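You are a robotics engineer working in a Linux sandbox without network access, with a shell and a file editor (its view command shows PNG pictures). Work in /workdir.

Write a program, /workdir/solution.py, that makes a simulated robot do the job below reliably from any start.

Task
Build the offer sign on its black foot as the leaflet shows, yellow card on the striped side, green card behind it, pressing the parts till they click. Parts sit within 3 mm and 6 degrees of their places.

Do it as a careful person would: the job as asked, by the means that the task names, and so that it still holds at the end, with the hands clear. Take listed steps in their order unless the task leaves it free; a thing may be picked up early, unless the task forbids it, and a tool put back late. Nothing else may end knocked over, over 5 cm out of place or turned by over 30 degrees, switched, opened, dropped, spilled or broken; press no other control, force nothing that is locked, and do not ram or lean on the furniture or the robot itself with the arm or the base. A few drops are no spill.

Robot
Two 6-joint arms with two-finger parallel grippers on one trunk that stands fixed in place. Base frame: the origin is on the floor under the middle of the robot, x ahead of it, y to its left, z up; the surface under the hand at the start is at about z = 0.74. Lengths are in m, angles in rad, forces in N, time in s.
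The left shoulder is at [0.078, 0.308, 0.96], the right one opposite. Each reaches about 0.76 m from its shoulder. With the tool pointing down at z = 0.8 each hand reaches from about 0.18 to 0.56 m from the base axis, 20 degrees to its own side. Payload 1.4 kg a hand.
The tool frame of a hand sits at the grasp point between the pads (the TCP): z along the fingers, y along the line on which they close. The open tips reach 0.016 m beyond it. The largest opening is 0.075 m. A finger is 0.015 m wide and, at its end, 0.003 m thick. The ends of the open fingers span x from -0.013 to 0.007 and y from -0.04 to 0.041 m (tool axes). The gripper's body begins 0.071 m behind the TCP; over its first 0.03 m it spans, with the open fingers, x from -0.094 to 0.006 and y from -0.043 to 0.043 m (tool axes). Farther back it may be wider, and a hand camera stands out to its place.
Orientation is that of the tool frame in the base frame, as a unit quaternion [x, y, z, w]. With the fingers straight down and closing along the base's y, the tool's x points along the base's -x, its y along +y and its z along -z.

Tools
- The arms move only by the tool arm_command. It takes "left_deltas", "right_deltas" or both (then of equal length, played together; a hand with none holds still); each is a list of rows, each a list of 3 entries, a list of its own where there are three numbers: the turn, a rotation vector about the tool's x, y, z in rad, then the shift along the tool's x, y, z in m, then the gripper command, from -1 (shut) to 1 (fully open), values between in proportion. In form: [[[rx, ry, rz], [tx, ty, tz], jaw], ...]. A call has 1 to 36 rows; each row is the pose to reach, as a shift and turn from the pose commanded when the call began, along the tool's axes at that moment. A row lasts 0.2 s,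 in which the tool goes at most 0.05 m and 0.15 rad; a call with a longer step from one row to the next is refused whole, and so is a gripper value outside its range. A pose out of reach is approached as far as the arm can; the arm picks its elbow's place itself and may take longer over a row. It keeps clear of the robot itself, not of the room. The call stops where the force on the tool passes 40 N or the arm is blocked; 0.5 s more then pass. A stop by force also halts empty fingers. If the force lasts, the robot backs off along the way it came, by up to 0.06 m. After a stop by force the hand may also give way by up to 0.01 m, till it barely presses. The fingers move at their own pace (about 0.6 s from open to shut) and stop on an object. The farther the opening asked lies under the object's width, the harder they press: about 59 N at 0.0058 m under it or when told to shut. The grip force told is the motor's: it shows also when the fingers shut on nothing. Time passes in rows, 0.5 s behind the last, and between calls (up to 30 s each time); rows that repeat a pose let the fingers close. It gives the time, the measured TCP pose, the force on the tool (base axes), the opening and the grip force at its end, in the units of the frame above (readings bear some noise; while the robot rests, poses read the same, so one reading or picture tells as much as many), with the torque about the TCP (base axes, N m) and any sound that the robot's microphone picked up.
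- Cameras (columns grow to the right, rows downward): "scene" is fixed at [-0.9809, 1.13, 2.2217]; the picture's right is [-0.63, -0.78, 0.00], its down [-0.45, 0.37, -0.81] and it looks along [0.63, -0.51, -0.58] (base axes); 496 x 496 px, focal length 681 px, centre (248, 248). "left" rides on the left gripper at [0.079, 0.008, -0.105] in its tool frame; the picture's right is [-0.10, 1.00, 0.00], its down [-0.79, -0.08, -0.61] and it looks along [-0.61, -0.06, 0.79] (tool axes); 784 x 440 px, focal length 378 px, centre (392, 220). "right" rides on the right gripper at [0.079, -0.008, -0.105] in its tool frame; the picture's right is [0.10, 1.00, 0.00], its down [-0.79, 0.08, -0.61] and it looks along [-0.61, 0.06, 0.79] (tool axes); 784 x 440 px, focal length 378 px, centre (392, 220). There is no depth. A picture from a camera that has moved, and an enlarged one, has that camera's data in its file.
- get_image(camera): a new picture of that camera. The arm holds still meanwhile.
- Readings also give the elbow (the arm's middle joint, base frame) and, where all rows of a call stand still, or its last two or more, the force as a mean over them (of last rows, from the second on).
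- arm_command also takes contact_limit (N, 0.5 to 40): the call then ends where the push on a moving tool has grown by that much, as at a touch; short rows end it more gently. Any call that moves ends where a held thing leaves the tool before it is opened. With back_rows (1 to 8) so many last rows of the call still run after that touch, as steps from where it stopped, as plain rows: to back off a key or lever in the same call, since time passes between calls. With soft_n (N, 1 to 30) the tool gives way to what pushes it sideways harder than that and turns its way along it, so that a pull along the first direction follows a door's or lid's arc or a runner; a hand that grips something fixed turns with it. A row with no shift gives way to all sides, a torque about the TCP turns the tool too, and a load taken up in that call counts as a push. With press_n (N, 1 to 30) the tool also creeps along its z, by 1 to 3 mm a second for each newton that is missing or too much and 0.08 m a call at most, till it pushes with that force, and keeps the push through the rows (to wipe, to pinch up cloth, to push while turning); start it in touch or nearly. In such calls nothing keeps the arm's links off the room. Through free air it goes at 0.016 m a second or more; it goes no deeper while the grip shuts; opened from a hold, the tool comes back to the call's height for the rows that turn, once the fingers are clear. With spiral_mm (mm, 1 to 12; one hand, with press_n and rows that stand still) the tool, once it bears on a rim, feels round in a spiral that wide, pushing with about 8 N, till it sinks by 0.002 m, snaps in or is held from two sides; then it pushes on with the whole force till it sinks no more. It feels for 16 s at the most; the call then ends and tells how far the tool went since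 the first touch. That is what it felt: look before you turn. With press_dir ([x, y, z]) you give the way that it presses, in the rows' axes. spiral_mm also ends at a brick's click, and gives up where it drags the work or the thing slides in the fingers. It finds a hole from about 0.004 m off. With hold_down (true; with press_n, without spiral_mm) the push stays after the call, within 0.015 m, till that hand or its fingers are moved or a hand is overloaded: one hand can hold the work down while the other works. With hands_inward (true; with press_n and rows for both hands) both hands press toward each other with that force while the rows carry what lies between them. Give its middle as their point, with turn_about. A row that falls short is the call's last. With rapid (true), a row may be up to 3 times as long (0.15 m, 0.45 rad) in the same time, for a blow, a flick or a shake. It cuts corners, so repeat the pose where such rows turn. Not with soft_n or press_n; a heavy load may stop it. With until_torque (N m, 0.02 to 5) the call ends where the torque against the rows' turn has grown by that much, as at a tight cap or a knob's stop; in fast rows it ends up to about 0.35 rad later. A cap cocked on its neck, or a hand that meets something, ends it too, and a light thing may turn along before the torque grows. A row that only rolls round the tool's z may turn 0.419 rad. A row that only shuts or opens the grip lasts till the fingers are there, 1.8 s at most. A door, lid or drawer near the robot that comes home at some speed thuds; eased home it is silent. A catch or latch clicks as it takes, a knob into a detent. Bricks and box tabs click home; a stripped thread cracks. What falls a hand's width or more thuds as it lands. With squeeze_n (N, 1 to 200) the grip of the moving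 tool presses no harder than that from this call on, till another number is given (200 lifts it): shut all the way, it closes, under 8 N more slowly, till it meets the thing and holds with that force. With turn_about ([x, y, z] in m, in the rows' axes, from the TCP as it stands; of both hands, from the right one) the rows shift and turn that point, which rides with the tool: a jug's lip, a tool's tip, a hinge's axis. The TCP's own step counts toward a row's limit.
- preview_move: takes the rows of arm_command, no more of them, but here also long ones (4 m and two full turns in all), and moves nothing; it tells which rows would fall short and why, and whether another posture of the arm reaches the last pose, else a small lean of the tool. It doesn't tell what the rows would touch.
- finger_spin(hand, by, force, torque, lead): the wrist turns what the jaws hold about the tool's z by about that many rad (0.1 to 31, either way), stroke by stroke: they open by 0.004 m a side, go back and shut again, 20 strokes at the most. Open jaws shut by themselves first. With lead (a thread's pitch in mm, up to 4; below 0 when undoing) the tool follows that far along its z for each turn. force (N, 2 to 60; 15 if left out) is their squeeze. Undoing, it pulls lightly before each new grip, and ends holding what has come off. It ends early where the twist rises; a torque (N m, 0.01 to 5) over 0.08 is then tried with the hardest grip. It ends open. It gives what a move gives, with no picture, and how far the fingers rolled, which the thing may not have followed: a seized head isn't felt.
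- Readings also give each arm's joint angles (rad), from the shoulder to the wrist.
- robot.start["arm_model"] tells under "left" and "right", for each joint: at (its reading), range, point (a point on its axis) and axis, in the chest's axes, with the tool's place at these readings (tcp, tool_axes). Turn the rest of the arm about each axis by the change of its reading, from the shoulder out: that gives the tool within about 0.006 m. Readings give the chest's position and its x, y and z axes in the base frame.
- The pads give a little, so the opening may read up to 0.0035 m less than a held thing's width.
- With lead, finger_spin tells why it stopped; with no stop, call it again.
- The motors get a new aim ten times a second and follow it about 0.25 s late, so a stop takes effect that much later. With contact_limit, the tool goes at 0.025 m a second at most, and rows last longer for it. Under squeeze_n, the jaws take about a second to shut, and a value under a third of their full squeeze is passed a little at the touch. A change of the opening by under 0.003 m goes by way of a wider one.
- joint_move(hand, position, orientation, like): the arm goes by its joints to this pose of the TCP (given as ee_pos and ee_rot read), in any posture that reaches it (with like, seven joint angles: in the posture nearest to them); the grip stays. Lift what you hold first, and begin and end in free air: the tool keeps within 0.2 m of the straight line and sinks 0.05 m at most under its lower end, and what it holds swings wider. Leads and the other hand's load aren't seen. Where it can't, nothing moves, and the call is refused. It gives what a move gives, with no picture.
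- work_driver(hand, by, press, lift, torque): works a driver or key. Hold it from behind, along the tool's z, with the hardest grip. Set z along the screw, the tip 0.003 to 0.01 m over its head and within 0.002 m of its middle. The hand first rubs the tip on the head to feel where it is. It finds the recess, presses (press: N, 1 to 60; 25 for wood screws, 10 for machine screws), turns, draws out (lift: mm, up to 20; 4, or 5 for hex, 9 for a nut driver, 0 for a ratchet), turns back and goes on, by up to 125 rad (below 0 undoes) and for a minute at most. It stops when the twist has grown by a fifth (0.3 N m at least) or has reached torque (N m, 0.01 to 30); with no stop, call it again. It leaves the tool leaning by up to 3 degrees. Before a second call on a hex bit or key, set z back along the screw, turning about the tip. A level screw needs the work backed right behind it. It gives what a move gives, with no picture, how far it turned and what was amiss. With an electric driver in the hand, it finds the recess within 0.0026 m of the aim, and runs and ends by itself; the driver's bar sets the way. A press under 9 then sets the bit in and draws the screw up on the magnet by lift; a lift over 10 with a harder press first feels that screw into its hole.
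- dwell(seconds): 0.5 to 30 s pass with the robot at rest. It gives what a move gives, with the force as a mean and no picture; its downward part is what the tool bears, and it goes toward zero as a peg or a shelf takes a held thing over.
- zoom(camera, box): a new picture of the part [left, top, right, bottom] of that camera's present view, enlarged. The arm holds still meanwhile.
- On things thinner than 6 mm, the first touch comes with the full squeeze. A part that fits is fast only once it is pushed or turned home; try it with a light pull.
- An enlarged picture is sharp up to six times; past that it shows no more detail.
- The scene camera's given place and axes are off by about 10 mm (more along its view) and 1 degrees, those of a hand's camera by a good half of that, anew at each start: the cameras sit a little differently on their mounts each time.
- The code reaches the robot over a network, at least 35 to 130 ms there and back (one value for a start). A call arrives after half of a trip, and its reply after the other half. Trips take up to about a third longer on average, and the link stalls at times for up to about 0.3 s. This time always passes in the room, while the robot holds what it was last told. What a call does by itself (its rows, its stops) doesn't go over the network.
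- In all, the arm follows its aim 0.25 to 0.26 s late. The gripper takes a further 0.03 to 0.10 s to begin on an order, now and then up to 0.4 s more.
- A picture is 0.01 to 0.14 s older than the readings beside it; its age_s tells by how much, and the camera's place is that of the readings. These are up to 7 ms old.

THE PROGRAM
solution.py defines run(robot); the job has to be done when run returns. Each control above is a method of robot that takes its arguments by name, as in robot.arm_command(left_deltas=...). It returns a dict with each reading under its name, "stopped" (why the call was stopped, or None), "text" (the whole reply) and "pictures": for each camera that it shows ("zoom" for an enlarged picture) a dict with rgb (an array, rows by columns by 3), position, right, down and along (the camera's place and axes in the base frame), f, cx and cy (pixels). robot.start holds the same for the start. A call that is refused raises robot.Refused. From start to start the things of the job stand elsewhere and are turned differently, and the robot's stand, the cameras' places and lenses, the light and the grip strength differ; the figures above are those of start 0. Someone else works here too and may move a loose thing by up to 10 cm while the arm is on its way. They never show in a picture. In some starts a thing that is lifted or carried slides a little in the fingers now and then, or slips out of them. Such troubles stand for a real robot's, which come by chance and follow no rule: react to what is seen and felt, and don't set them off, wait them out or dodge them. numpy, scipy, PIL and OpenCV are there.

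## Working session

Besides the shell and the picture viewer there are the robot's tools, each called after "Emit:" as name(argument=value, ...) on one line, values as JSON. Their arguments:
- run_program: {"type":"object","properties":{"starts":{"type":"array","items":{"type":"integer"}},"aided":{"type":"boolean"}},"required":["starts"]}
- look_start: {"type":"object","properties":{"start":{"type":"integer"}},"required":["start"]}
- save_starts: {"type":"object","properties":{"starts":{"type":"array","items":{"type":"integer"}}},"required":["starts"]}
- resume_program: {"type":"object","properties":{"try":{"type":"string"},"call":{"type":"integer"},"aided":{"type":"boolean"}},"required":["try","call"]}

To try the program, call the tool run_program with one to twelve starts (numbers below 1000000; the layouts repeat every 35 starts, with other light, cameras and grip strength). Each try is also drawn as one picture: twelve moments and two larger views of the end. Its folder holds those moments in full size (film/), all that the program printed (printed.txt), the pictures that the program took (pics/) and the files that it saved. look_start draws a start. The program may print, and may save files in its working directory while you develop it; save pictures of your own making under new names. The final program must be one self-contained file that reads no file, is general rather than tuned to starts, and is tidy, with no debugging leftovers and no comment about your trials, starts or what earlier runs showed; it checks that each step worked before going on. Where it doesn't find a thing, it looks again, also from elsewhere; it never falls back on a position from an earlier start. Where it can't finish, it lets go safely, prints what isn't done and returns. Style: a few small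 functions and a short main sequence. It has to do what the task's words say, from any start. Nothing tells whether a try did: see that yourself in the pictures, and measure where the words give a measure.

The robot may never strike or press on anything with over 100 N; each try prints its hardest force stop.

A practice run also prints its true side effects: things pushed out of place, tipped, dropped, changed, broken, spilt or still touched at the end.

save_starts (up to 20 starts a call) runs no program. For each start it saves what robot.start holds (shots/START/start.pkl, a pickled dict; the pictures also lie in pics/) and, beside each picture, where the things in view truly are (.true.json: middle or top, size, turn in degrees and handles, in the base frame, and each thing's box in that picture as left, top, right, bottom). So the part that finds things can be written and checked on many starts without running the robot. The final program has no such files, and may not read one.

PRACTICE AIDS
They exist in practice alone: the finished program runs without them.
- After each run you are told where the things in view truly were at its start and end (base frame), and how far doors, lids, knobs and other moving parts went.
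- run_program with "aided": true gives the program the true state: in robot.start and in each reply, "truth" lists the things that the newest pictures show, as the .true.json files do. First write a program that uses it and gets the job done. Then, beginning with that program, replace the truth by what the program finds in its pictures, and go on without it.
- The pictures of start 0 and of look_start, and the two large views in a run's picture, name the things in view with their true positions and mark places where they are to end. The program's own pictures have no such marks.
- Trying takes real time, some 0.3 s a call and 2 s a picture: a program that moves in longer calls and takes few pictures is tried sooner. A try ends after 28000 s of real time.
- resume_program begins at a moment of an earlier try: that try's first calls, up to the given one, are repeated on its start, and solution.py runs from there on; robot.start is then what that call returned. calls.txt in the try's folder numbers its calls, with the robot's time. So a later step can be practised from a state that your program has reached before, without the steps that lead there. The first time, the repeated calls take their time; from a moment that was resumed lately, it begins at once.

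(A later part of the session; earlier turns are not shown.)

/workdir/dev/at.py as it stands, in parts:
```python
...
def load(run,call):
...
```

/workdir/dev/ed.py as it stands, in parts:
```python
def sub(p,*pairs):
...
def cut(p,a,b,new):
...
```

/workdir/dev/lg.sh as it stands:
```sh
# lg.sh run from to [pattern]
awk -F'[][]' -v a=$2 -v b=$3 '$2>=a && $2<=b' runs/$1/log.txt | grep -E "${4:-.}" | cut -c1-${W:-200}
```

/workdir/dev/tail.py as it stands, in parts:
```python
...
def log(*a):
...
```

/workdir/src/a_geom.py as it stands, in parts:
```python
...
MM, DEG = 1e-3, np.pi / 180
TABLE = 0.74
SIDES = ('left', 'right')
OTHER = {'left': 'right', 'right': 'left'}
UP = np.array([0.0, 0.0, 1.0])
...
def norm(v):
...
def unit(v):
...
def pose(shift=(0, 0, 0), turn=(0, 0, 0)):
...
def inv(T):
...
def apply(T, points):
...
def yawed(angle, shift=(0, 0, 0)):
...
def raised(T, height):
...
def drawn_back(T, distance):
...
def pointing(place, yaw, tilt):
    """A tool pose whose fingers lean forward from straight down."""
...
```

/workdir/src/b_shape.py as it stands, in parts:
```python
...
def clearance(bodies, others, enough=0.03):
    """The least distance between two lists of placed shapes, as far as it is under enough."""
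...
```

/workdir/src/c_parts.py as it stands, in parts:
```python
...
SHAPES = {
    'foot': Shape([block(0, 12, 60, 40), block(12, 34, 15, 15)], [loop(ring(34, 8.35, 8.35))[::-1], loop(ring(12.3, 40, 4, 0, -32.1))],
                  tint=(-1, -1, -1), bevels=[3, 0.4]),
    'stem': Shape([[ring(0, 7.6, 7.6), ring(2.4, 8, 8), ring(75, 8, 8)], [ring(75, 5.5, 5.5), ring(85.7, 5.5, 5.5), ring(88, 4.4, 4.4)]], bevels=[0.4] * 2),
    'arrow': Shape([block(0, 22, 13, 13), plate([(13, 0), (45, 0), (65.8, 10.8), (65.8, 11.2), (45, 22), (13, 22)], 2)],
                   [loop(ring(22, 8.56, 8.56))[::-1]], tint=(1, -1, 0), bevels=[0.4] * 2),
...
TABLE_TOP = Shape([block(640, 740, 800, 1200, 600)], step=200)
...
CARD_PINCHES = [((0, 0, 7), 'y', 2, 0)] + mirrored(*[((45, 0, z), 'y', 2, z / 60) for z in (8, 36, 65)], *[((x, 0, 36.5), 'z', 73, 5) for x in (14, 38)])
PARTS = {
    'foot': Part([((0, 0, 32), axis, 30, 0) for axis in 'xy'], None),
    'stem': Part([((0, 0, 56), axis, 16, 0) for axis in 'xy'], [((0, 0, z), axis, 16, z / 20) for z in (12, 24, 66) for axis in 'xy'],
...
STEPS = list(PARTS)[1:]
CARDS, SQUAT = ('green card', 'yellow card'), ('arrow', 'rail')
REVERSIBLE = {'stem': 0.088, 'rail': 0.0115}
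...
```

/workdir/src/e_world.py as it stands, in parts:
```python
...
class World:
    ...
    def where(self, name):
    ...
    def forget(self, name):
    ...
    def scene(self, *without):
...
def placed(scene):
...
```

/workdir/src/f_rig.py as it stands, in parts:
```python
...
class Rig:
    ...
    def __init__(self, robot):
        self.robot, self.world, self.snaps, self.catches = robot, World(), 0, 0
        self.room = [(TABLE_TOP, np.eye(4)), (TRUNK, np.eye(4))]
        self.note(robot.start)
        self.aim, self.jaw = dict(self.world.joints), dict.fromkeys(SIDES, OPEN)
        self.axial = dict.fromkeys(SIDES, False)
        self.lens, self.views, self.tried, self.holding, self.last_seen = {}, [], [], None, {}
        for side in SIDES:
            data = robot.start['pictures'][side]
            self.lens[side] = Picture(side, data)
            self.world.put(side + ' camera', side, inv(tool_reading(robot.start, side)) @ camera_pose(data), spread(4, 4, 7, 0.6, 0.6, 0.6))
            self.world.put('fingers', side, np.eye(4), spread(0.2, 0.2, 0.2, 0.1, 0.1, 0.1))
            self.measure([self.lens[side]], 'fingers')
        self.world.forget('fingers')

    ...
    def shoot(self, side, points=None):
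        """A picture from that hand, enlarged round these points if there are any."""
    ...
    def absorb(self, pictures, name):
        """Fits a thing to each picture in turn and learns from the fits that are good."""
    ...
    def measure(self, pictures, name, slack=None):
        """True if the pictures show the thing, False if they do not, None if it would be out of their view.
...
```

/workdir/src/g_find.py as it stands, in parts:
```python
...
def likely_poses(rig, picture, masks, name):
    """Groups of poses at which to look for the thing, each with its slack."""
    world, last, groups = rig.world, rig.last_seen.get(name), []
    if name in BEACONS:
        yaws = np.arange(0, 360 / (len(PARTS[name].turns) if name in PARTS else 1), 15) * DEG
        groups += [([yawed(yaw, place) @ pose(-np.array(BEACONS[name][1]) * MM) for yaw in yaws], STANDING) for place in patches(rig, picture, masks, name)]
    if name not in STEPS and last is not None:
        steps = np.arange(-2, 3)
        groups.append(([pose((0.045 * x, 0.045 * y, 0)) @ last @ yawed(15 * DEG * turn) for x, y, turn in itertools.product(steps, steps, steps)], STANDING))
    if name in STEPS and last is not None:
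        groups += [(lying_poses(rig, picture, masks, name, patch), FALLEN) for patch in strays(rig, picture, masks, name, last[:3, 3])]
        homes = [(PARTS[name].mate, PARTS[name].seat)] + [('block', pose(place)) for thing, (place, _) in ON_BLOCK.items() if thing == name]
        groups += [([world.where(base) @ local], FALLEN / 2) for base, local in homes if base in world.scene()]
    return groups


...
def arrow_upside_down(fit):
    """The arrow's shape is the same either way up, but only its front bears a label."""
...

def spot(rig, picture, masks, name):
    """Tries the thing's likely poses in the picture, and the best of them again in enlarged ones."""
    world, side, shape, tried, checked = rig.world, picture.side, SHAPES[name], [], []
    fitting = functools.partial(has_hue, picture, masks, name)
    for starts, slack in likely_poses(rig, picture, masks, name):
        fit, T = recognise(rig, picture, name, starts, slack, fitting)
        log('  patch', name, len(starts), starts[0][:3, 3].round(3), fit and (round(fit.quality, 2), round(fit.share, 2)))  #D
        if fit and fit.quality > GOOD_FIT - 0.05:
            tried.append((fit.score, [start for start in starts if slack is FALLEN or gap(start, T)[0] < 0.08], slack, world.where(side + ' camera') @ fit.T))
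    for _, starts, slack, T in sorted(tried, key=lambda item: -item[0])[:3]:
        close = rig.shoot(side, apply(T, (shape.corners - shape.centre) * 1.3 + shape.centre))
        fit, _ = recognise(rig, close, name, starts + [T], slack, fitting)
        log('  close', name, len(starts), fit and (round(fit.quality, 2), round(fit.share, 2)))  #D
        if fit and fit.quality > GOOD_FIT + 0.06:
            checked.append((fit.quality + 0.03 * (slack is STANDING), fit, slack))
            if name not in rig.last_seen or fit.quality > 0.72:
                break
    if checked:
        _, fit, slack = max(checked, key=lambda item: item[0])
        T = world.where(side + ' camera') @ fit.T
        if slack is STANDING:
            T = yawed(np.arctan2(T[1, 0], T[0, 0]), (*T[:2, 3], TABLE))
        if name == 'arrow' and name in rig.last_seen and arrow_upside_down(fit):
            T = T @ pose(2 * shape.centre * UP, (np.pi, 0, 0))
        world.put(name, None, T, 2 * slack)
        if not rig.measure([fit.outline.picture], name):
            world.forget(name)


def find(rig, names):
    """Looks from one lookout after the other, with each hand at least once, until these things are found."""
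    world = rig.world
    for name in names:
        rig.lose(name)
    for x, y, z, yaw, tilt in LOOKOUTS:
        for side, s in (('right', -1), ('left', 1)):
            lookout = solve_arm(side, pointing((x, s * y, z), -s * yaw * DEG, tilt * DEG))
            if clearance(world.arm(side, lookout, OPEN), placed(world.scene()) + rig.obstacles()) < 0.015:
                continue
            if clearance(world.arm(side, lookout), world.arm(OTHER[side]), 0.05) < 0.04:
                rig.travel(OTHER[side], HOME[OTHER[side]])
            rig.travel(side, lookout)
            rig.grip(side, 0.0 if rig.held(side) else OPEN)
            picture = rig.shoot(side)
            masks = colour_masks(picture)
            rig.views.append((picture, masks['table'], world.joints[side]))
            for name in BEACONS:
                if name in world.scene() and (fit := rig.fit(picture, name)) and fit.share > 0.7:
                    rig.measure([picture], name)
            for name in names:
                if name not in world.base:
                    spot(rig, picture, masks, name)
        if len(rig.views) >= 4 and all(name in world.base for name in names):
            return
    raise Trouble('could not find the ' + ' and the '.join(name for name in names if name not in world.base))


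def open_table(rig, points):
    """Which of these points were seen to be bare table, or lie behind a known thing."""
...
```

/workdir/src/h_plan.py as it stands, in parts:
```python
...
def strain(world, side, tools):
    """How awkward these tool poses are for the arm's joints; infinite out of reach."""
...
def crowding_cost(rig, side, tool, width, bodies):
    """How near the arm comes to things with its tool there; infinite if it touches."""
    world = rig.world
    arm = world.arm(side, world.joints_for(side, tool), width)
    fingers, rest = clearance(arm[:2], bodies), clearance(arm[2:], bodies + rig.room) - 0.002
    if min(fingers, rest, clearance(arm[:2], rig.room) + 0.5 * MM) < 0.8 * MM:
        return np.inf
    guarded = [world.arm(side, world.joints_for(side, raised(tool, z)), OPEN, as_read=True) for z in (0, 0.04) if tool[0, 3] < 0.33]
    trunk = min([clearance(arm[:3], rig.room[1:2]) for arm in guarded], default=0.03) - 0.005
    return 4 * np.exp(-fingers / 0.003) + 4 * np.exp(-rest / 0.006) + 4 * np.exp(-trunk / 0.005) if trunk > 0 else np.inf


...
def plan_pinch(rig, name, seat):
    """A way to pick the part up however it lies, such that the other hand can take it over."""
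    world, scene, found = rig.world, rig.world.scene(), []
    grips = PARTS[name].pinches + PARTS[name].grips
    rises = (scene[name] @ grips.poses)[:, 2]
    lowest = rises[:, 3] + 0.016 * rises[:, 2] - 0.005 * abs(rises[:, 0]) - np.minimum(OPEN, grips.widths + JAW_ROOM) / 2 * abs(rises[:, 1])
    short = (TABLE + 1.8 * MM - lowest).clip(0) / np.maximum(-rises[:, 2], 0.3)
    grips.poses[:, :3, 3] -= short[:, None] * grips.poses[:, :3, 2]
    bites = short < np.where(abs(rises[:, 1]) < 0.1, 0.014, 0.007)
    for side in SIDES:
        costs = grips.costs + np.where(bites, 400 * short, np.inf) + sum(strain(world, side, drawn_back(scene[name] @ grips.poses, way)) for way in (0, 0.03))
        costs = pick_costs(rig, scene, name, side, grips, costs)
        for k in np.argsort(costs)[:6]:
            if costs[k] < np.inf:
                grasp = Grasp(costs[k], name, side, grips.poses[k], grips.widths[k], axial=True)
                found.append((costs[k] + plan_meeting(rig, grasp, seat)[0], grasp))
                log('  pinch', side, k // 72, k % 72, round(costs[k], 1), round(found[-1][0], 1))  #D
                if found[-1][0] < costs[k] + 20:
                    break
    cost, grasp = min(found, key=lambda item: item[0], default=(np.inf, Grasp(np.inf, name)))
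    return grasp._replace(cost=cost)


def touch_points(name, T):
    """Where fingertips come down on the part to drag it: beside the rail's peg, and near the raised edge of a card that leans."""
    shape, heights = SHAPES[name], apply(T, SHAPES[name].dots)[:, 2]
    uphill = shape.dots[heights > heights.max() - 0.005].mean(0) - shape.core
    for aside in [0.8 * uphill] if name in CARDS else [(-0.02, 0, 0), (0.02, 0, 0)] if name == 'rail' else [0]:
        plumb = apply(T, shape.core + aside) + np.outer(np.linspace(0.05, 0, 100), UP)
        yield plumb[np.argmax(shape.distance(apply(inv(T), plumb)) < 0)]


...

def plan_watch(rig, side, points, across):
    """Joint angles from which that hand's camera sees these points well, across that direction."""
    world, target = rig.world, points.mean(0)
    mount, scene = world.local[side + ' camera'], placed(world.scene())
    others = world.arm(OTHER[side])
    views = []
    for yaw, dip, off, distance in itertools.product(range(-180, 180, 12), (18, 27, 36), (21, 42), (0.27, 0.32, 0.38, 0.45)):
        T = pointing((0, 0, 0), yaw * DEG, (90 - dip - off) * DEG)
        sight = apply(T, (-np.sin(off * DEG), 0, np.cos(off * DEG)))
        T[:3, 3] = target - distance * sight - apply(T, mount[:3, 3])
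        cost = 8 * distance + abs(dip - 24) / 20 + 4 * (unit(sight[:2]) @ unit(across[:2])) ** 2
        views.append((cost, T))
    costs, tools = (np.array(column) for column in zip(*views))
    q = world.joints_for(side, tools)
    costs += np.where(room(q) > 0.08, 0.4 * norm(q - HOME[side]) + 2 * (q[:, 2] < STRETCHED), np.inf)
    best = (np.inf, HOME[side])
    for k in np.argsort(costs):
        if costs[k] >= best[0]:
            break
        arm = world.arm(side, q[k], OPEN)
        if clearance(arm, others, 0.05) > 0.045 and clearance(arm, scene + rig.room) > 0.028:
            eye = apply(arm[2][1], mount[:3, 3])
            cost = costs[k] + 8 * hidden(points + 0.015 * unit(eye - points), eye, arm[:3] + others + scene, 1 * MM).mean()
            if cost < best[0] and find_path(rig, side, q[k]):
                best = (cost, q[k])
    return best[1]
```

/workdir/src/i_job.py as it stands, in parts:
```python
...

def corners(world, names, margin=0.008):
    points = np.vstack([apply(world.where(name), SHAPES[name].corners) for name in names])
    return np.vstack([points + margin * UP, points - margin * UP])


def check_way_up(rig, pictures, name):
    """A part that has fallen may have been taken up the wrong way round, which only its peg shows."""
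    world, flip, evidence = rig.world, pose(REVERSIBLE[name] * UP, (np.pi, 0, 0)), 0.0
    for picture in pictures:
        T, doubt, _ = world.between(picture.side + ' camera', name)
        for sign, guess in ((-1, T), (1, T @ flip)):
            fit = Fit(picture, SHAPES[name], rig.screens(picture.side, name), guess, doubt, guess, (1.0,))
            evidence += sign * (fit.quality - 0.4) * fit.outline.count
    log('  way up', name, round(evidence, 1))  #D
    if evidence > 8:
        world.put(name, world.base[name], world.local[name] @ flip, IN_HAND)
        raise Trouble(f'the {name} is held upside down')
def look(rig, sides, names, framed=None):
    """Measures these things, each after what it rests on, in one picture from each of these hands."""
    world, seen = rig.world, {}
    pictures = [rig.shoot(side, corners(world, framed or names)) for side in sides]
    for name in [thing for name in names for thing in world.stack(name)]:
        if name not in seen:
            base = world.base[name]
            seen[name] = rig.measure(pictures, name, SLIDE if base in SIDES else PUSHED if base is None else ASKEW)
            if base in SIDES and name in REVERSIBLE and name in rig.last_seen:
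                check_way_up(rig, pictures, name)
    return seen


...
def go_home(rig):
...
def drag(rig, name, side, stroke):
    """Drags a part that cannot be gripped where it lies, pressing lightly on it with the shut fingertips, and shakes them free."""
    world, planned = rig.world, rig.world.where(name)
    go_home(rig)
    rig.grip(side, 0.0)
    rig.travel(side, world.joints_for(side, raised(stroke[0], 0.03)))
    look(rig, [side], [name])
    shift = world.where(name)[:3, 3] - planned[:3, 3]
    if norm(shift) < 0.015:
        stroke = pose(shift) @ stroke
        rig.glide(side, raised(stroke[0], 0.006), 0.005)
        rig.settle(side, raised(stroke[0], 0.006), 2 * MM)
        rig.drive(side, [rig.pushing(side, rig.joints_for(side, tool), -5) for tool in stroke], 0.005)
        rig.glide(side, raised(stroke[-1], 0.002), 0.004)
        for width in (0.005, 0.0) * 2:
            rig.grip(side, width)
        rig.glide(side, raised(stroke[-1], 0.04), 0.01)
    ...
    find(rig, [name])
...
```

```bash
cd /workdir; cat dev/exp7.py; for r in runs/054_*; do echo == $r; W=170 sh dev/lg.sh $(basename $r) 0 9999 'TROUBLE|NOTE (drag|drop)|STEP (green|yellow)' | head -14; done
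```

```text
def real_run(robot):
    rig = Rig(robot); world = rig.world
    survey(rig)
    rnd = np.random.default_rng([int(abs(robot.start['left_ee_pos'][0]) * 1e4), SEED])
    def get(rig, name):
        fetch(rig, name)
        if not look(rig, SIDES, [name])[name]: raise Trouble('not in hand')
    for name in WHICH:
        log('NOTE first', name)
        # a stand-in seat, so that grips are planned as in the job
        world.put('stem', 'foot', PARTS['stem'].seat, SEATED) if 0 else None
        try:
            persist(rig, get, name)
            for k in range(REPEAT):
                side = world.carrier(name); rig.axial[side] = False
                path = [world.joints[side]] + find_path(rig, side, world.joints_for(side, over_seat(world, name, PARTS[name].clear + 0.014)))
                fine = np.vstack([np.linspace(a, b, int(abs(a - b).max() / 0.05) + 2) for a, b in zip(path, path[1:])])
                rig.drive(side, list(fine[1:2 + int((rnd.uniform(0.0, 0.7) if k == 0 else 0.9) * len(fine))]), 0.03)
                log('NOTE drop', name, world.where(name)[:3, 3])
                rig.grip(side, min(OPEN, world.width[side] + 0.035)); rig.grip(side, 0.0)
                first = [1]
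                def again(rig, name):
                    if first: first.pop(); raise Trouble('dropped')
                    T = world.where(name); log('NOTE found', apply(T, SHAPES[name].centre), 'up', T[2, :3])
                    get(rig, name)
                persist(rig, again, name)
                log('NOTE GOT', name)
        except Trouble as t:
            log('NOTE GAVE UP', name, t)
            break
        set_aside(rig, name) if name == WHICH[-1] else None
        break
    stand_down(rig)

def seat_of(world, name, height=0.0):
    return raised(seat_on(world.where('foot'), name), height)
== runs/054_start100
[32] TROUBLE foot the right arm was stopped: stopped in row 15 (right hand): the held thing left the tool; the commanded pose is now the measured one
[150] STEP green card 2.1 right [0.    0.    0.078] 20
[195] STEP yellow card 7.6 right [-0.02   0.     0.078] 55
[215] NOTE drop yellow card [ 0.453 -0.021  0.967]
[217] TROUBLE yellow card dropped
[228] NOTE drag 16.4 ('left', [[0.416, -0.052, 0.778], [0.486, -0.052, 0.778]], array([ 0.34,  0.  , -0.94]))
[248] TROUBLE yellow card no way to take hold of the yellow card
[256] NOTE drag inf None
[256] TROUBLE yellow card no way to take hold of the yellow card
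[266] NOTE drag 21.4 ('right', [[0.455, -0.047, 0.78], [0.415, -0.047, 0.78]], array([-0.,  0., -1.]))
[285] TROUBLE yellow card no way to take hold of the yellow card
[295] NOTE drag 21.6 ('right', [[0.43, -0.052, 0.777], [0.47, -0.052, 0.777]], array([ 0.34,  0.  , -0.94]))
[313] TROUBLE yellow card no way to take hold of the yellow card
[322] NOTE drag 14.5 ('left', [[0.442, -0.052, 0.777], [0.482, -0.052, 0.777]], array([ 0.34,  0.  , -0.94]))
== runs/054_start101
[147] STEP green card 5.9 left [0.    0.    0.078] 55
[187] STEP yellow card 6.1 left [0.    0.    0.078] 55
[203] NOTE drop yellow card [0.446 0.056 0.975]
[205] TROUBLE yellow card dropped
[220] NOTE drag 12.7 ('left', [[0.477, 0.067, 0.788], [0.391, 0.017, 0.788]], array([ 0.,  0., -1.]))
[239] TROUBLE yellow card no way to take hold of the yellow card
[248] NOTE drag 7.9 ('left', [[0.422, 0.036, 0.783], [0.325, 0.01, 0.783]], array([ 0.,  0., -1.]))
[268] STEP yellow card 19.3 left [-0.041 -0.017  0.036] 10
[282] TROUBLE yellow card the fingers missed the yellow card
[297] STEP yellow card 19.3 right [-0.038  0.018  0.036] -117
[309] TROUBLE yellow card the fingers missed the yellow card
[323] NOTE drag 4.9 ('right', [[0.373, 0.012, 0.775], [0.312, -0.023, 0.775]], array([ 0.17,  0.3 , -0.94]))
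[342] STEP yellow card 19.4 right [-0.038 -0.016  0.036] 63
[352] TROUBLE yellow card the fingers missed the yellow card
== runs/054_start102
[176] STEP green card 2.6 right [0.    0.    0.078] 30
[214] STEP yellow card 5.4 right [0.    0.    0.078] 35
[229] NOTE drop yellow card [0.472 0.004 0.9  ]
[231] TROUBLE yellow card dropped
[243] NOTE drag 16.8 ('right', [[0.435, -0.003, 0.781], [0.335, -0.003, 0.781]], array([-0.,  0., -1.]))
[261] STEP yellow card 16.0 left [-0.051  0.     0.003] -130
[278] STEP yellow card 2.7 right [0.    0.    0.078] 55
== runs/054_start103
[18] NOTE drag 8.8 ('left', [[0.202, 0.108, 0.767], [0.299, 0.082, 0.767]], array([ 0.,  0., -1.]))
[103] TROUBLE arrow the arrow is not where it was
[207] STEP green card 1.4 right [0.    0.    0.078] 35
[222] NOTE drop green card [0.382 0.038 0.972]
[224] TROUBLE green card dropped
[236] NOTE drag 13.8 ('left', [[0.323, 0.077, 0.769], [0.303, 0.042, 0.769]], array([ 0.29, -0.5 , -0.82]))
[254] STEP green card 18.2 left [ 0.012 -0.014  0.036] 10
[270] STEP green card 30.1 right [-0.049  0.     0.001] -150
[288] STEP green card 30.1 left [0.052 0.    0.004] -120
[306] STEP green card 0.2 right [0.    0.    0.078] 40
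[348] STEP yellow card 4.6 right [0.    0.    0.078] 55
== runs/054_start120
[66] TROUBLE arrow the left arm was stopped: stopped in row 12 (left hand): the held thing left the tool; the commanded pose is now the measured one
[191] STEP green card 2.5 right [0.    0.    0.078] 45
[209] NOTE drop green card [0.34  0.194 0.836]
[211] TROUBLE green card dropped
[223] NOTE drag 13.3 ('left', [[0.368, 0.192, 0.781], [0.343, 0.095, 0.781]], array([ 0.,  0., -1.]))
[241] STEP green card 11.7 left [-0.053  0.     0.005] 110
[262] STEP green card 0.4 right [0.    0.    0.078] 45
[308] STEP yellow card 5.2 right [0.    0.    0.078] 55
[377] TROUBLE rail the left arm is up against something
[393] TROUBLE rail the left arm is up against something
[409] TROUBLE rail the left arm is up against something
[425] TROUBLE rail the left arm is up against something
[441] TROUBLE rail the left arm is up against something
[457] TROUBLE rail the left arm is up against something
== runs/054_start74
[148] STEP green card 2.5 right [0.    0.    0.078] 40
[191] STEP yellow card 6.1 left [0.    0.    0.078] 40
[206] NOTE drop yellow card [0.44  0.219 0.868]
[208] TROUBLE yellow card dropped
[219] NOTE drag 20.6 ('left', [[0.398, 0.219, 0.781], [0.348, 0.133, 0.781]], array([ 0.,  0., -1.]))
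[238] STEP yellow card 16.1 left [0.053 0.    0.036] -90
[257] STEP yellow card 1.0 right [0.    0.    0.078] 40
== runs/054_start77
[161] STEP green card 5.0 left [0.    0.    0.078] 50
[200] STEP yellow card 5.9 left [0.    0.    0.078] 45
[213] NOTE drop yellow card [0.54  0.079 0.939]
[215] TROUBLE yellow card dropped
[240] STEP yellow card 7.2 left [0.007 0.    0.003] -120
[244] TROUBLE yellow card the yellow card is not where it was
[255] NOTE drag inf None
[255] TROUBLE yellow card no way to take hold of the yellow card
[265] NOTE drag inf None
[265] TROUBLE yellow card no way to take hold of the yellow card
[275] NOTE drag inf None
[275] TROUBLE yellow card no way to take hold of the yellow card
[286] NOTE drag inf None
[286] TROUBLE yellow card no way to take hold of the yellow card
== runs/054_start83
[144] STEP green card 1.5 left [0.    0.    0.078] 30
[185] STEP yellow card 4.5 left [0.    0.    0.078] 40
[205] NOTE drop yellow card [ 0.461 -0.015  0.862]
[207] TROUBLE yellow card dropped
[236] NOTE drag inf None
[236] TROUBLE yellow card no way to take hold of the yellow card
[249] NOTE drag 9.7 ('left', [[0.476, -0.006, 0.798], [0.379, -0.032, 0.798]], array([ 0.26, -0.22, -0.94]))
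[303] TROUBLE yellow card no way to take hold of the yellow card
[339] NOTE drag 13.3 ('left', [[0.482, -0.012, 0.789], [0.385, 0.014, 0.789]], array([ 0.32, -0.12, -0.94]))
[358] TROUBLE yellow card no way to take hold of the yellow card
[370] NOTE drag 12.0 ('right', [[0.469, -0.011, 0.789], [0.369, -0.011, 0.789]], array([-0.,  0., -1.]))
[388] TROUBLE yellow card no way to take hold of the yellow card
[398] NOTE drag 20.1 ('right', [[0.457, -0.011, 0.781], [0.389, 0.007, 0.781]], array([-0.,  0., -1.]))
[416] TROUBLE yellow card no way to take hold of the yellow card
== runs/054_start91
[163] STEP green card 2.1 left [0.    0.    0.078] 25
[180] NOTE drop green card [0.253 0.456 0.954]
[182] TROUBLE green card dropped
[216] TROUBLE green card could not find the green card
[249] TROUBLE green card could not find the green card
[282] TROUBLE green card could not find the green card
[315] TROUBLE green card could not find the green card
[348] TROUBLE green card could not find the green card
[381] TROUBLE green card could not find the green card
== runs/054_start94
[197] STEP green card 6.0 right [-0.02   0.     0.078] 45
[215] NOTE drop green card [ 0.51  -0.04   0.965]
[217] TROUBLE green card dropped
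[239] NOTE drag inf None
[239] TROUBLE green card no way to take hold of the green card
[258] NOTE drag inf None
[258] TROUBLE green card no way to take hold of the green card
[278] NOTE drag inf None
[278] TROUBLE green card no way to take hold of the green card
[299] NOTE drag inf None
[299] TROUBLE green card no way to take hold of the green card
[319] NOTE drag inf None
[319] TROUBLE green card no way to take hold of the green card
[339] NOTE drag inf None
== runs/054_start96
[187] STEP green card 2.2 right [0.    0.    0.078] 35
[202] NOTE drop green card [0.439 0.005 0.9  ]
[204] TROUBLE green card dropped
[215] NOTE drag 3.0 ('right', [[0.416, 0.005, 0.779], [0.378, -0.006, 0.779]], array([ 0.44,  0.37, -0.82]))
[234] STEP green card 13.3 left [ 0.038 -0.009  0.036] 0
[243] TROUBLE green card the left arm is up against something
[255] NOTE drag 2.9 ('right', [[0.418, 0.005, 0.776], [0.379, -0.006, 0.776]], array([ 0.44,  0.37, -0.82]))
[273] STEP green card 13.7 left [-0.038  0.01   0.036] -180
[281] TROUBLE green card the left arm is up against something
[293] NOTE drag 2.5 ('right', [[0.414, 0.004, 0.774], [0.376, -0.006, 0.774]], array([ 0.44,  0.37, -0.82]))
[311] STEP green card 15.3 left [-0.034  0.011  0.036] -160
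[320] TROUBLE green card the left arm is up against something
[332] NOTE drag 2.4 ('right', [[0.414, 0.007, 0.774], [0.375, -0.004, 0.774]], array([ 0.26,  0.22, -0.94]))
[351] STEP green card 18.3 left [-0.014  0.015  0.036] -180
== runs/054_start99
[57] TROUBLE arrow the arrow is not where it was
[164] STEP green card 1.3 right [0.    0.    0.078] 30
[178] NOTE drop green card [0.405 0.073 0.861]
[180] TROUBLE green card dropped
[193] STEP green card 17.2 left [ 0.038 -0.017  0.036] 63
[201] TROUBLE green card the fingers missed the green card
[214] STEP green card 16.2 left [ 0.041 -0.018  0.036] -10
[222] TROUBLE green card the fingers missed the green card
[236] STEP green card 17.8 left [-0.021 -0.018  0.036] 43
[246] TROUBLE green card the fingers missed the green card
[262] STEP green card 19.3 left [ 0.038 -0.018  0.036] 63
[272] TROUBLE green card the fingers missed the green card
[284] NOTE drag 3.3 ('left', [[0.363, 0.079, 0.776], [0.293, 0.009, 0.776]], array([-0., -0., -1.]))
[304] STEP green card 19.8 left [ 0.049 -0.019  0.036] -30
```

```bash
cd /workdir; W=150 sh dev/lg.sh 056_start229 170 362 'fit . f[0-9]{4} green card|NOTE drag' | awk '{print $1,$2,$3,$4,$5,$6,$7,$8,$9,$10,$11,$12}' | head -70 | tr '\n' ';' | cut -c1-4000; python3 - <<'E'
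import pickle,numpy as np
np.set_printoptions(precision=3,suppress=True,linewidth=200)
s,c=pickle.load(open('/workdir/runs/056_start229/calls.pkl','rb'))
print()
for k in range(179,198):
    n,a,r=c[k];print(k+1,n,{x:len(y) if isinstance(y,list) else y for x,y in a.items()},np.array(r.get('left_ee_pos',0)),np.array(r.get('left_contact_force',0)))
E
```

```text
[174] fit r f1960 green card q0.66 sh1.00 n514 su0 e1.60 ;[178] fit l f1672 green card q0.58 sh1.00 n477 su4 e1.60 ;[178] fit r f2158 green card q0.68 sh1.00 n566 su2 e1.60 ;[178] fit l f1672 green card q0.55 sh1.00 n477 su3 e1.60 ;[178] fit r f2158 green card q0.68 sh1.00 n566 su2 e1.60 ;[180] NOTE drag 7.1 ('left', [[0.424, 0.081, 0.782], [0.328, 0.055, 0.758]], array([-0.,;[196] fit r f1566 green card q0.65 sh1.00 n391 su0 e1.61 ;[222] fit r f1288 green card q0.68 sh0.58 n176 su1 e1.59 ;[226] fit l f1396 green card q0.73 sh1.00 n375 su6 e1.60 ;[226] fit r f1762 green card q0.67 sh1.00 n436 su30 e1.59 ;[226] fit l f1396 green card q0.73 sh1.00 n375 su6 e1.60 ;[226] fit r f1762 green card q0.67 sh1.00 n436 su16 e1.59 ;[228] NOTE drag 4.6 ('left', [[0.402, 0.07, 0.79], [0.352, 0.02, 0.758]], array([;[245] fit r f1495 green card q0.67 sh1.00 n456 su0 e1.60 ;[263] fit l f1165 green card q0.72 sh1.00 n315 su0 e1.60 ;[265] fit l f1373 green card q0.71 sh1.00 n371 su0 e1.60 ;[265] fit r f1713 green card q0.63 sh1.00 n520 su23 e1.60 ;[265] fit l f1373 green card q0.71 sh1.00 n371 su0 e1.60 ;[265] fit r f1713 green card q0.63 sh1.00 n520 su22 e1.60 ;[267] NOTE drag 6.6 ('left', [[0.389, 0.052, 0.783], [0.354, -0.009, 0.758]], array([-0.,;[284] fit r f1510 green card q0.67 sh1.00 n463 su0 e1.60 ;[299] fit r f1518 green card q0.66 sh1.00 n466 su0 e1.60 ;[303] fit l f1362 green card q0.68 sh1.00 n364 su82 e1.59 ;[303] fit r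 f1731 green card q0.67 sh1.00 n531 su19 e1.60 ;[303] fit l f1362 green card q0.69 sh1.00 n371 su8 e1.59 ;[303] fit r f1731 green card q0.48 sh1.00 n529 su7 e1.60 ;[305] NOTE drag 4.8 ('left', [[0.388, 0.029, 0.787], [0.353, 0.009, 0.758]], array([-0.,;[322] fit r f1495 green card q0.67 sh1.00 n460 su0 e1.60 ;[338] fit r f1483 green card q0.67 sh1.00 n460 su0 e1.60 ;[342] fit l f1373 green card q0.68 sh1.00 n368 su82 e1.60 ;[342] fit r f1695 green card q0.67 sh1.00 n525 su0 e1.60 ;[342] fit l f1373 green card q0.66 sh1.00 n450 su5 e1.60 ;[342] fit r f1695 green card q0.47 sh1.00 n525 su12 e1.60 ;[344] NOTE drag 4.5 ('left', [[0.385, 0.027, 0.786], [0.35, 0.007, 0.758]], array([;[361] fit r f1510 green card q0.66 sh1.00 n471 su0 e1.60 ;

180 arm_command {'right_deltas': 13} [0.251 0.442 1.03 ] [1.1 0.2 0.9]
181 arm_command {'left_deltas': 4} [0.25  0.441 1.03 ] [-0.2  0.9  0.5]
182 arm_command {'left_deltas': 21} [0.422 0.074 0.816] [-0.4  0.5  0.6]
183 zoom {'camera': 'left', 'box': 4} 0 0
184 arm_command {'left_deltas': 7} [0.423 0.074 0.792] [-1.3  0.4  0.9]
185 arm_command {'left_deltas': 31} [0.335 0.051 0.757] [3.  0.1 3.4]
186 arm_command {'left_deltas': 5} [0.326 0.052 0.758] [0.3 0.5 0. ]
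187 arm_command {'left_deltas': 4} [0.326 0.052 0.758] [-0.5  0.1 -0.3]
188 arm_command {'left_deltas': 4} [0.326 0.052 0.758] [-0.4  0.3 -1.1]
189 arm_command {'left_deltas': 4} [0.326 0.052 0.758] [ 0.5  0.7 -0.1]
190 arm_command {'left_deltas': 4} [0.326 0.052 0.758] [ 1.   0.  -0.7]
191 arm_command {'left_deltas': 6} [0.326 0.052 0.795] [ 0.4 -0.8 -1.2]
192 arm_command {'left_deltas': 19} [0.25  0.441 1.029] [-0.5  0.2  0.1]
193 arm_command {'left_deltas': 4} [0.25  0.44  1.029] [ 0.3 -0.7 -0.4]
194 arm_command {'right_deltas': 13} [0.25  0.44  1.029] [0.6 0.4 0.4]
195 get_image {'camera': 'right'} 0 0
196 zoom {'camera': 'right', 'box': 4} 0 0
197 arm_command {'left_deltas': 13} [0.269 0.14  1.041] [-0.9  0.5 -0.6]
198 get_image {'camera': 'left'} 0 0
```

```bash
cd /workdir; python3 dev/pics.py 056_start229 173 183 195 221 244 262 283 321
```

```text
[173, 183, 195, 221, 244, 262, 283, 321]
```

View /workdir/dev/v.png

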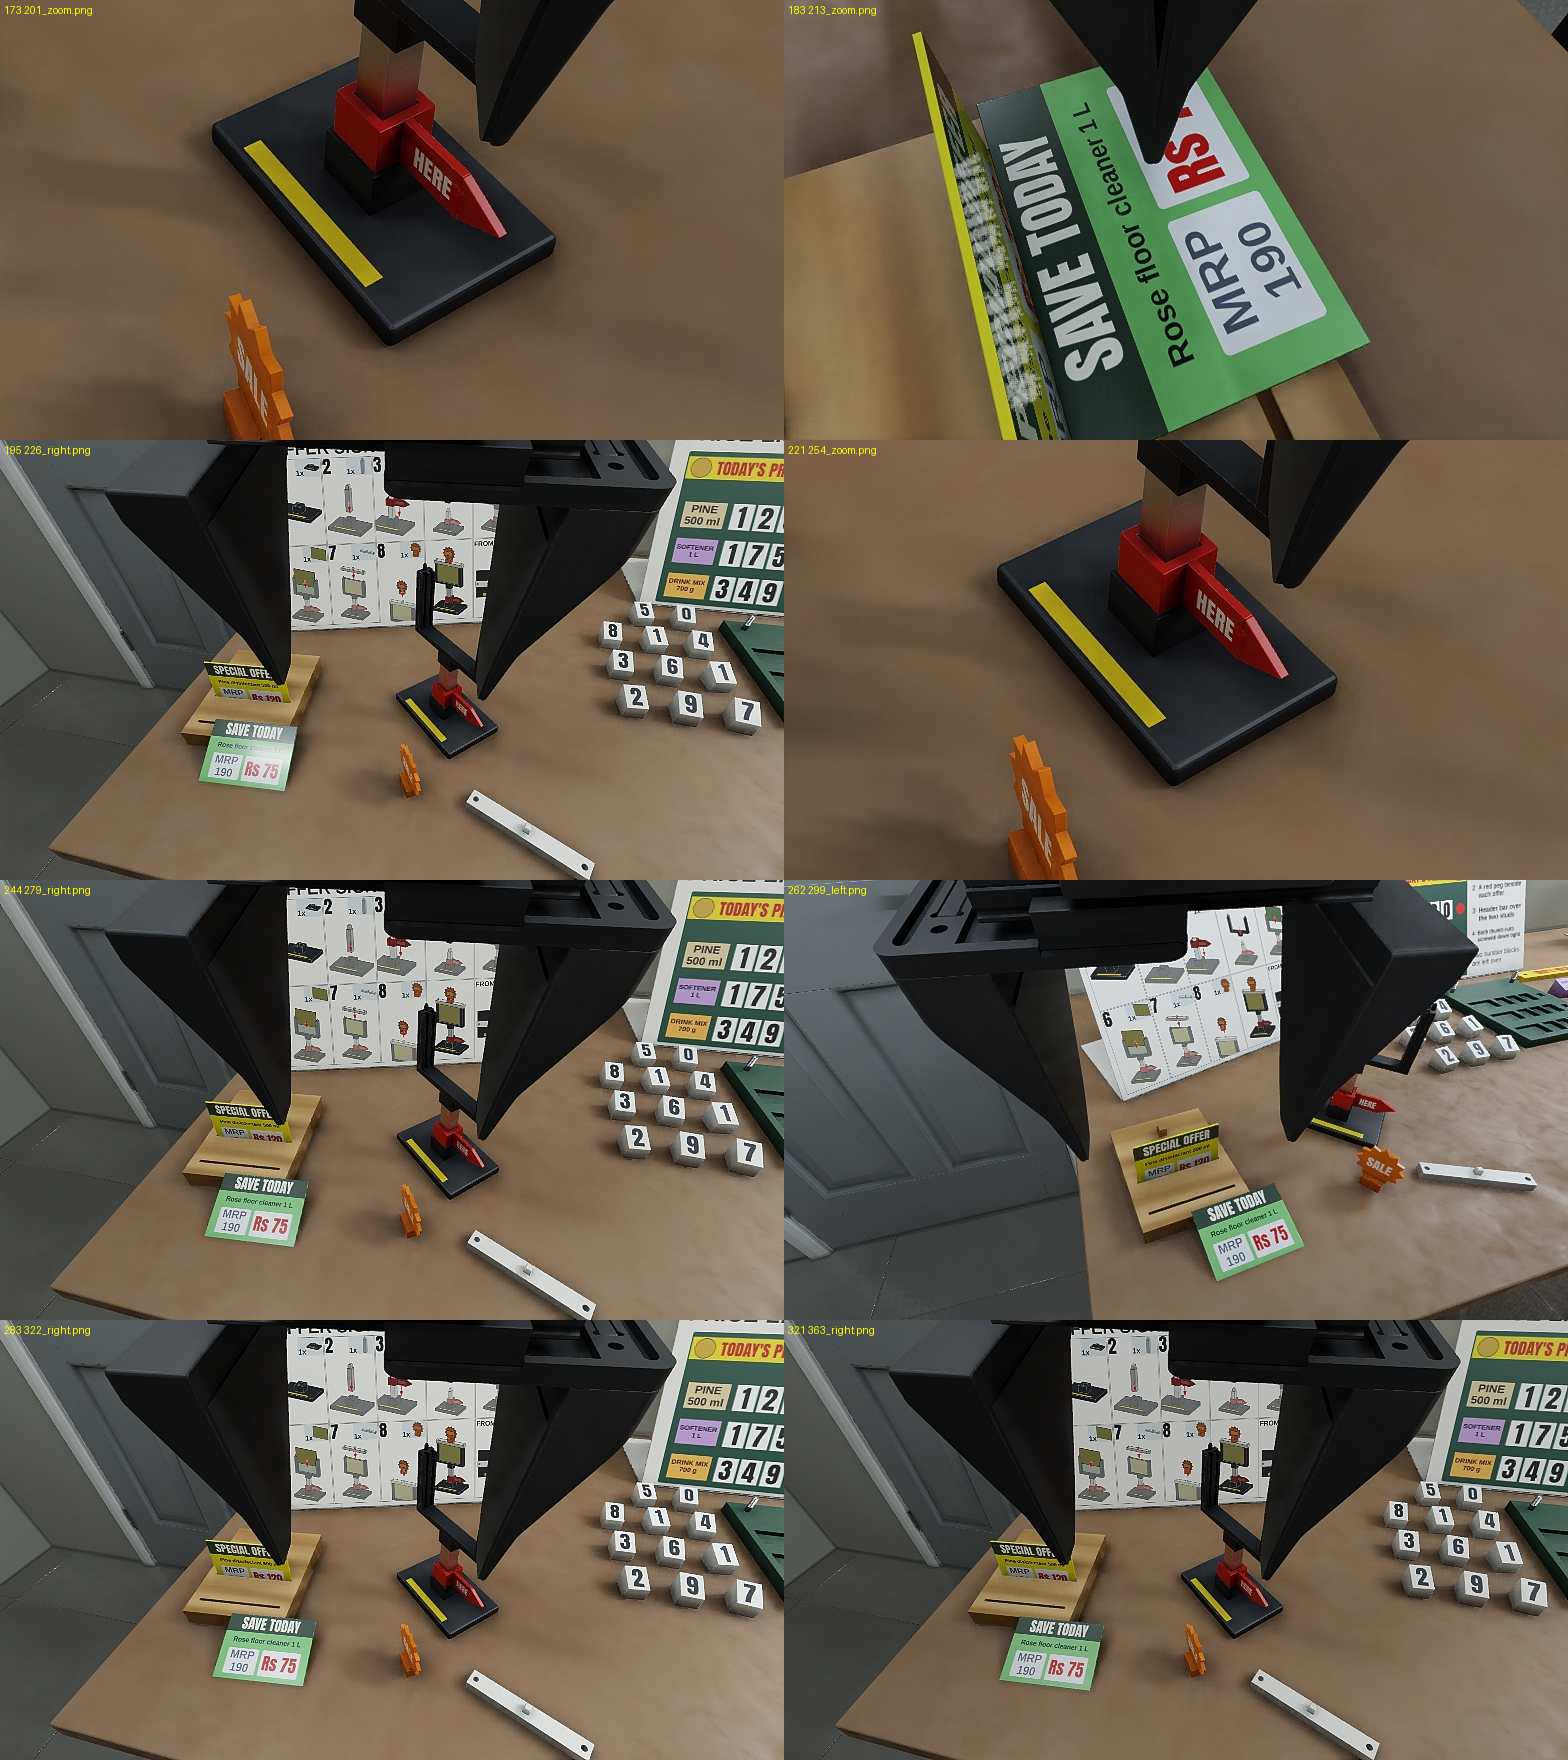

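```bash
cd /workdir; PYTHONPATH=dev:$PYTHONPATH python3 - <<'E'
from ed import *
cut('src/h_plan.py','def touch_points(name, T):','def plan_watch(','''def drag_starts(name, T):
    """Where the fingertips may come down, and which way they go from there.

    They press on the part or, since a card that leans does not follow that, push a card by its edge.
    """
    core = apply(T, SHAPES[name].core)
    if name not in CARDS:
        asides = (-0.02, 0.02) if name == 'rail' else (0,)
        return [(core + aside * T[:3, 0], yawed(k * 15 * DEG)[:3, 0]) for aside in asides for k in range(24)]
    spokes = CARD_RIM @ T[:3, :3].T * (1, 1, 0)
    pulls = [(core + 0.7 * spoke, unit(spoke)) for spoke in spokes if abs(T[2, 1]) > 0.97]
    return pulls + [(core + spoke + 0.014 * unit(spoke), -unit(spoke)) for spoke in spokes]


def drag_line(name, T, start, way, others):
    """The way of the fingertips; with a card they go down to the table once they are clear of what it lay on."""
    def distance(points, bodies):
        return np.min([shape.distance(apply(inv(place), points)) for shape, place in bodies], 0)
    plumb = start * (1, 1, 0) + np.outer(np.linspace(TABLE + 0.09, TABLE, 181), UP)
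    landed = (distance(plumb, [(SHAPES[name], T)]) < 0) | (distance(plumb, others + [(TABLE_TOP, np.eye(4))]) < 0.002)
    line = plumb[np.argmax(landed)] + np.outer(np.linspace(0, 1, 5), way)
    low = line * (1, 1, 0) + (TABLE + 0.002) * UP
    return np.vstack([line[0], np.where((distance(low, others)[:, None] > 0.015) & (name in CARDS), low, line)[1:]])


def plan_drag(rig, name):
    """A hand, and the stroke in which its shut fingertips drag the part clear of things and into easy reach; None if there is none."""
    world, shape, T = rig.world, SHAPES[name], rig.world.where(name)
    others, grounded = placed(world.scene(name)), raised(T, TABLE + 0.005 - apply(T, shape.corners)[:, 2].min())
    lines, best = [], (np.inf, None)
    for (start, direction), length in itertools.product(drag_starts(name, T), (0.04, 0.07, 0.1)):
        way = length * direction
        if open_table(rig, ((apply(T, shape.corners) + 1.2 * way) * (1, 1, 0) + TABLE * UP)).all():
            line = drag_line(name, T, start, way + 0.014 * direction * (name in CARDS), others)
            squeeze = clearance([(shape, pose(way * share + 3 * MM * UP) @ T) for share in (0.3, 0.6, 1)], others, 0.0)
            cost = 8 * np.exp(-clearance([(shape, pose(way) @ grounded)], others) / 0.02) - 8000 * squeeze + 30 * norm((T[:3, 3] + way)[:2] - (0.36, 0))
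            lines.append((cost + 6 * sum(norm(line[:2] - stroke[:2, :3, 3]).max() < 0.028 for stroke in rig.strokes), line))
    for (cost, line), side, yaw, tilt in itertools.product(sorted(lines, key=lambda item: item[0])[:36], SIDES, range(-160, 180, 20), (0, 20, 35, 48)):
        stroke = np.array([drawn_back(pointing(tip, yaw * DEG, tilt * DEG), 0.016) for tip in line])
        if cost < best[0] and (cost := cost + strain(world, side, stroke[::2]).sum()) < best[0]:
            best = min(best, (cost + sum(crowding_cost(rig, side, tool, 0.0, others) for tool in stroke[::2]), (side, stroke)), key=lambda item: item[0])
    log('NOTE drag', round(best[0], 1), best[1] and (best[1][0], best[1][1][::4, :3, 3].round(3).tolist(), best[1][1][0, :3, 2].round(2)))  #D
    return best[1]


''')
sub('src/h_plan.py',
"bites = short < np.where(abs(rises[:, 1]) < 0.1, 0.014, 0.007)","bites = short < np.where(abs(rises[:, 1]) < 0.1, 0.014, 0.007 * (grips.widths < 0.07))",
"for z in (0, 0.04) if tool[0, 3] < 0.33]","for z in (0, 0.04) if drawn_back(tool, 0.1)[0, 3] < 0.33]")
sub('src/c_parts.py',"PARTS = {\n","CARD_RIM = np.array([(s * x, 0, s * z) for x, z in ((0, 36.5), (24, 36.5), (-24, 36.5), (52, 0), (52, 22), (52, -22)) for s in (-1, 1)]) * MM\nPARTS = {\n")
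sub('src/f_rig.py',"self.lens, self.views, self.tried, self.holding, self.last_seen = {}, [], [], None, {}","self.lens, self.views, self.tried, self.strokes, self.holding, self.last_seen = {}, [], [], [], None, {}")
sub('src/i_job.py',"""    world, planned = rig.world, rig.world.where(name)
    go_home(rig)
""","""    world, planned = rig.world, rig.world.where(name)
    rig.strokes.append(stroke)
    go_home(rig)
""",
'''def corners(world, names, margin=0.008):
    points = np.vstack([apply(world.where(name), SHAPES[name].corners) for name in names])
    return np.vstack([points + margin * UP, points - margin * UP])


''','')
sub('src/g_find.py','''def spot(rig, picture, masks, name):''','''def corners(world, names, margin=0.008):
    points = np.vstack([apply(world.where(name), SHAPES[name].corners) for name in names])
    return np.vstack([points + margin * UP, points - margin * UP])


def has_fallen(rig, name):
    return name in STEPS and name in rig.last_seen


def belied(rig, side, name):
    """Whether that hand's camera has a good view of where a fallen part is thought to lie, and does not show it there."""
    fits = rig.absorb([rig.shoot(side, corners(rig.world, [name]))], name) if has_fallen(rig, name) else []
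    return any(fit.share > 0.5 and fit.quality < 0.35 for fit in fits)


def spot(rig, picture, masks, name):''',
"""            if name not in rig.last_seen or fit.quality > 0.72:
                break
    if checked:
        _, fit, slack = max(checked, key=lambda item: item[0])
""","""            if name not in rig.last_seen or fit.quality > 0.72 and name not in STEPS:
                break
    for _, fit, slack in sorted(checked, key=lambda item: -item[0]):
""",
"""        if not rig.measure([fit.outline.picture], name):
            world.forget(name)
""","""        if rig.measure([fit.outline.picture], name) and not belied(rig, OTHER[side], name):
            return
        log('NOTE belied', name, apply(T, shape.centre))  #D
        world.forget(name)
""",
"""            for name in names:
                if name not in world.base:
""","""            for name in names:
                if name in world.base and belied(rig, side, name):
                    log('NOTE belied later', name)  #D
                    world.forget(name)
                if name not in world.base:
""",
"if name == 'arrow' and name in rig.last_seen and arrow_upside_down(fit):","if name == 'arrow' and has_fallen(rig, name) and arrow_upside_down(fit):",
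"    if name in STEPS and last is not None:","    if has_fallen(rig, name):")
sub('src/i_job.py',"name in REVERSIBLE and name in rig.last_seen","name in REVERSIBLE and has_fallen(rig, name)")
E
python3 dev/build.py; cat src/e_world.py | sed -n 1,128p
```

```text
2020 lines
# ---------------------------------------------------------------- what is known

PLAY = np.array([0.06, 0.05, 0.06, 0.12, 0.15, 0.22]) * DEG
BACKLASH = 0.13 * DEG
SAG = np.array([0, 0.04, 0.07, 0.55, 0.45, 0]) * DEG
ARM_DOUBT = np.r_[np.array([0.8, 0.8, 0.9, 3, 2.5, 3]) * DEG, PLAY, np.array([0.01, 0.05, 0.15, 0.25, 0.3, 0.01]) * DEG, 0.009, 0.006, 0.003]


class World:
    """A Kalman filter over each arm's errors (joint offsets, play, sag, stand) and the poses of things.

    Each thing rests on a base: the table (None), a hand or another thing.
    """

    def __init__(self):
        sizes = {side: len(ARM_DOUBT) for side in SIDES} | {name: 6 for name in [side + ' camera' for side in SIDES] + list(SHAPES)}
        self.slot = {name: slice(end - size, end) for (name, size), end in zip(sizes.items(), np.cumsum(list(sizes.values())))}
        self.cov = np.diag(np.r_[ARM_DOUBT, ARM_DOUBT, np.zeros(6 * len(sizes) - 12)] ** 2)
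        self.error = {side: np.r_[np.zeros(12), SAG, np.zeros(3)] for side in SIDES}
        self.joints, self.swing, self.width, self.base, self.local = {}, {}, {}, {}, {}

    def read(self, side, q, width):
        self.joints[side], self.width[side] = q, width
        self.drag(side, q[0], BACKLASH)

    def drag(self, side, angle, slack):
        """The arm swings after its first motor only once the slack between them is used up."""
        self.swing[side] = np.clip(self.swing.get(side, angle), angle - slack, angle + slack)

    def stir(self, side, path):
        """A move along this path of joint angles shakes up the joints' play; back at the same place it is much as it was."""
        kept = 0.7 * np.exp(-abs(np.array(path) - self.joints[side]).max(0) / 0.03)
        play = np.arange(6) + 6 + self.slot[side].start
        self.cov[play] *= kept[:, None]
        self.cov[:, play] *= kept
        self.cov[play, play] += (1 - kept ** 2) * PLAY ** 2
        self.error[side][6:12] *= np.exp(-abs(path[-1] - self.joints[side]).max() / 0.08)
        for q in path:
            self.drag(side, q[0], BACKLASH + 0.5 * DEG)

    def true_links(self, side, q):
        offset, play, sag, stand = np.split(self.error[side], [6, 12, 18])
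        lag = np.r_[self.swing[side] - self.joints[side][0], np.zeros(5)]
        return pose(stand) @ links(side, q + lag + offset + play + sag * gravity_torques(links(side, q)))

    def joints_for(self, side, T):
        """The joint readings at which the tool truly is at T; for many poses at once, only roughly."""
        offset, play, sag, stand = np.split(self.error[side], [6, 12, 18])
        q = solve_arm(side, pose(-stand) @ T) - offset - play
        q[..., 0] += np.clip(self.joints[side][0] - self.swing[side] + 2 * (q[..., 0] - self.swing[side]), -BACKLASH, BACKLASH)
        if q.ndim > 1:
            return q - sag * (0, 8, 5, 0.8, 0, 0)
        return q - sag * gravity_torques(links(side, q - sag * gravity_torques(links(side, q))))

    def where(self, name):
        if name in SIDES:
            return self.true_links(name, self.joints[name])[-1]
        return np.eye(4) if name is None else self.where(self.base[name]) @ self.local[name]

    def slope(self, name):
        """How the thing moves, as a twist in the base frame, with each number of the state."""
        if name is None:
            return np.zeros((6, len(self.cov)))
        slope = self.slope(self.base.get(name))
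        if name in SIDES:
            frames = self.true_links(name, self.joints[name])
            twists = joint_twists(frames)
            slope[:, self.slot[name]] = np.c_[twists, twists, twists * gravity_torques(frames), np.eye(6, 3)]
        else:
            slope[:, self.slot[name]] = adjoint(self.where(name))
        return slope

    def between(self, viewer, name):
        """The thing's pose in the viewer's frame, its covariance and its slope, both in the thing's own frame."""
        T = self.where(name)
        slope = adjoint(inv(T)) @ (self.slope(name) - self.slope(viewer))
        return inv(self.where(viewer)) @ T, slope @ self.cov @ slope.T + np.diag((0.3 * FIT_FLOOR) ** 2), slope

    def put(self, name, base, local, doubt):
        self.base[name], self.local[name] = base, local
        self.cov[self.slot[name]] = self.cov[:, self.slot[name]] = 0
        self.loosen(name, doubt)

    def loosen(self, name, doubt):
        """Adds doubt along the base's axes: about the grasp point in a hand, else about the thing's own origin."""
        local = self.local[name]
        A = adjoint(inv(local) if self.base[name] in SIDES else inv(local) @ pose(local[:3, 3])) * doubt
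        self.cov[self.slot[name], self.slot[name]] += A @ A.T

    def forget(self, name):
        self.base.pop(name, None)

    def learn(self, camera, name, fit):
        """Takes in a fit of the thing in that camera's picture."""
        _, doubt, slope = self.between(camera, name)
        gain = self.cov @ slope.T @ np.linalg.inv(doubt)
        for _ in range(3):
            step = gain @ to_twist(inv(self.where(name)) @ self.where(camera) @ fit.T)
            for side in SIDES:
                self.error[side] += step[self.slot[side]]
            for thing in self.base:
                self.local[thing] = self.local[thing] @ from_twist(step[self.slot[thing]])
        self.cov -= gain @ (doubt - fit.doubt) @ gain.T
        self.cov = (self.cov + self.cov.T) / 2

    def stack(self, name):
        """The thing and all that it rests on, the lowest first."""
        return self.stack(self.base.get(name)) + [name] if name in SHAPES else []

    def carrier(self, name):
        """The hand that holds the thing, or None."""
        return self.base.get(self.stack(name)[0]) if name in SHAPES else name

    def scene(self, *without):
        return {name: self.where(name) for name in SHAPES if self.stack(name)[0] in self.base and name not in without}

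    def arm(self, side, q=None, width=None, as_read=False):
        """The placed shapes of an arm, the two fingers and the palm first."""
        frames = (links if as_read else self.true_links)(side, self.joints[side] if q is None else q)
        T, width = frames[-1], self.width[side] if width is None else width
        return ([(FINGERS[s], T @ pose((0, s * width / 2, 0))) for s in FINGERS] + [(PALM, T), (CAMERA, T)]
                + [(shape, frames[k]) for k, shape in LINKS.items()])


def placed(scene):
    return [(SHAPES[name], T) for name, T in scene.items()]
```

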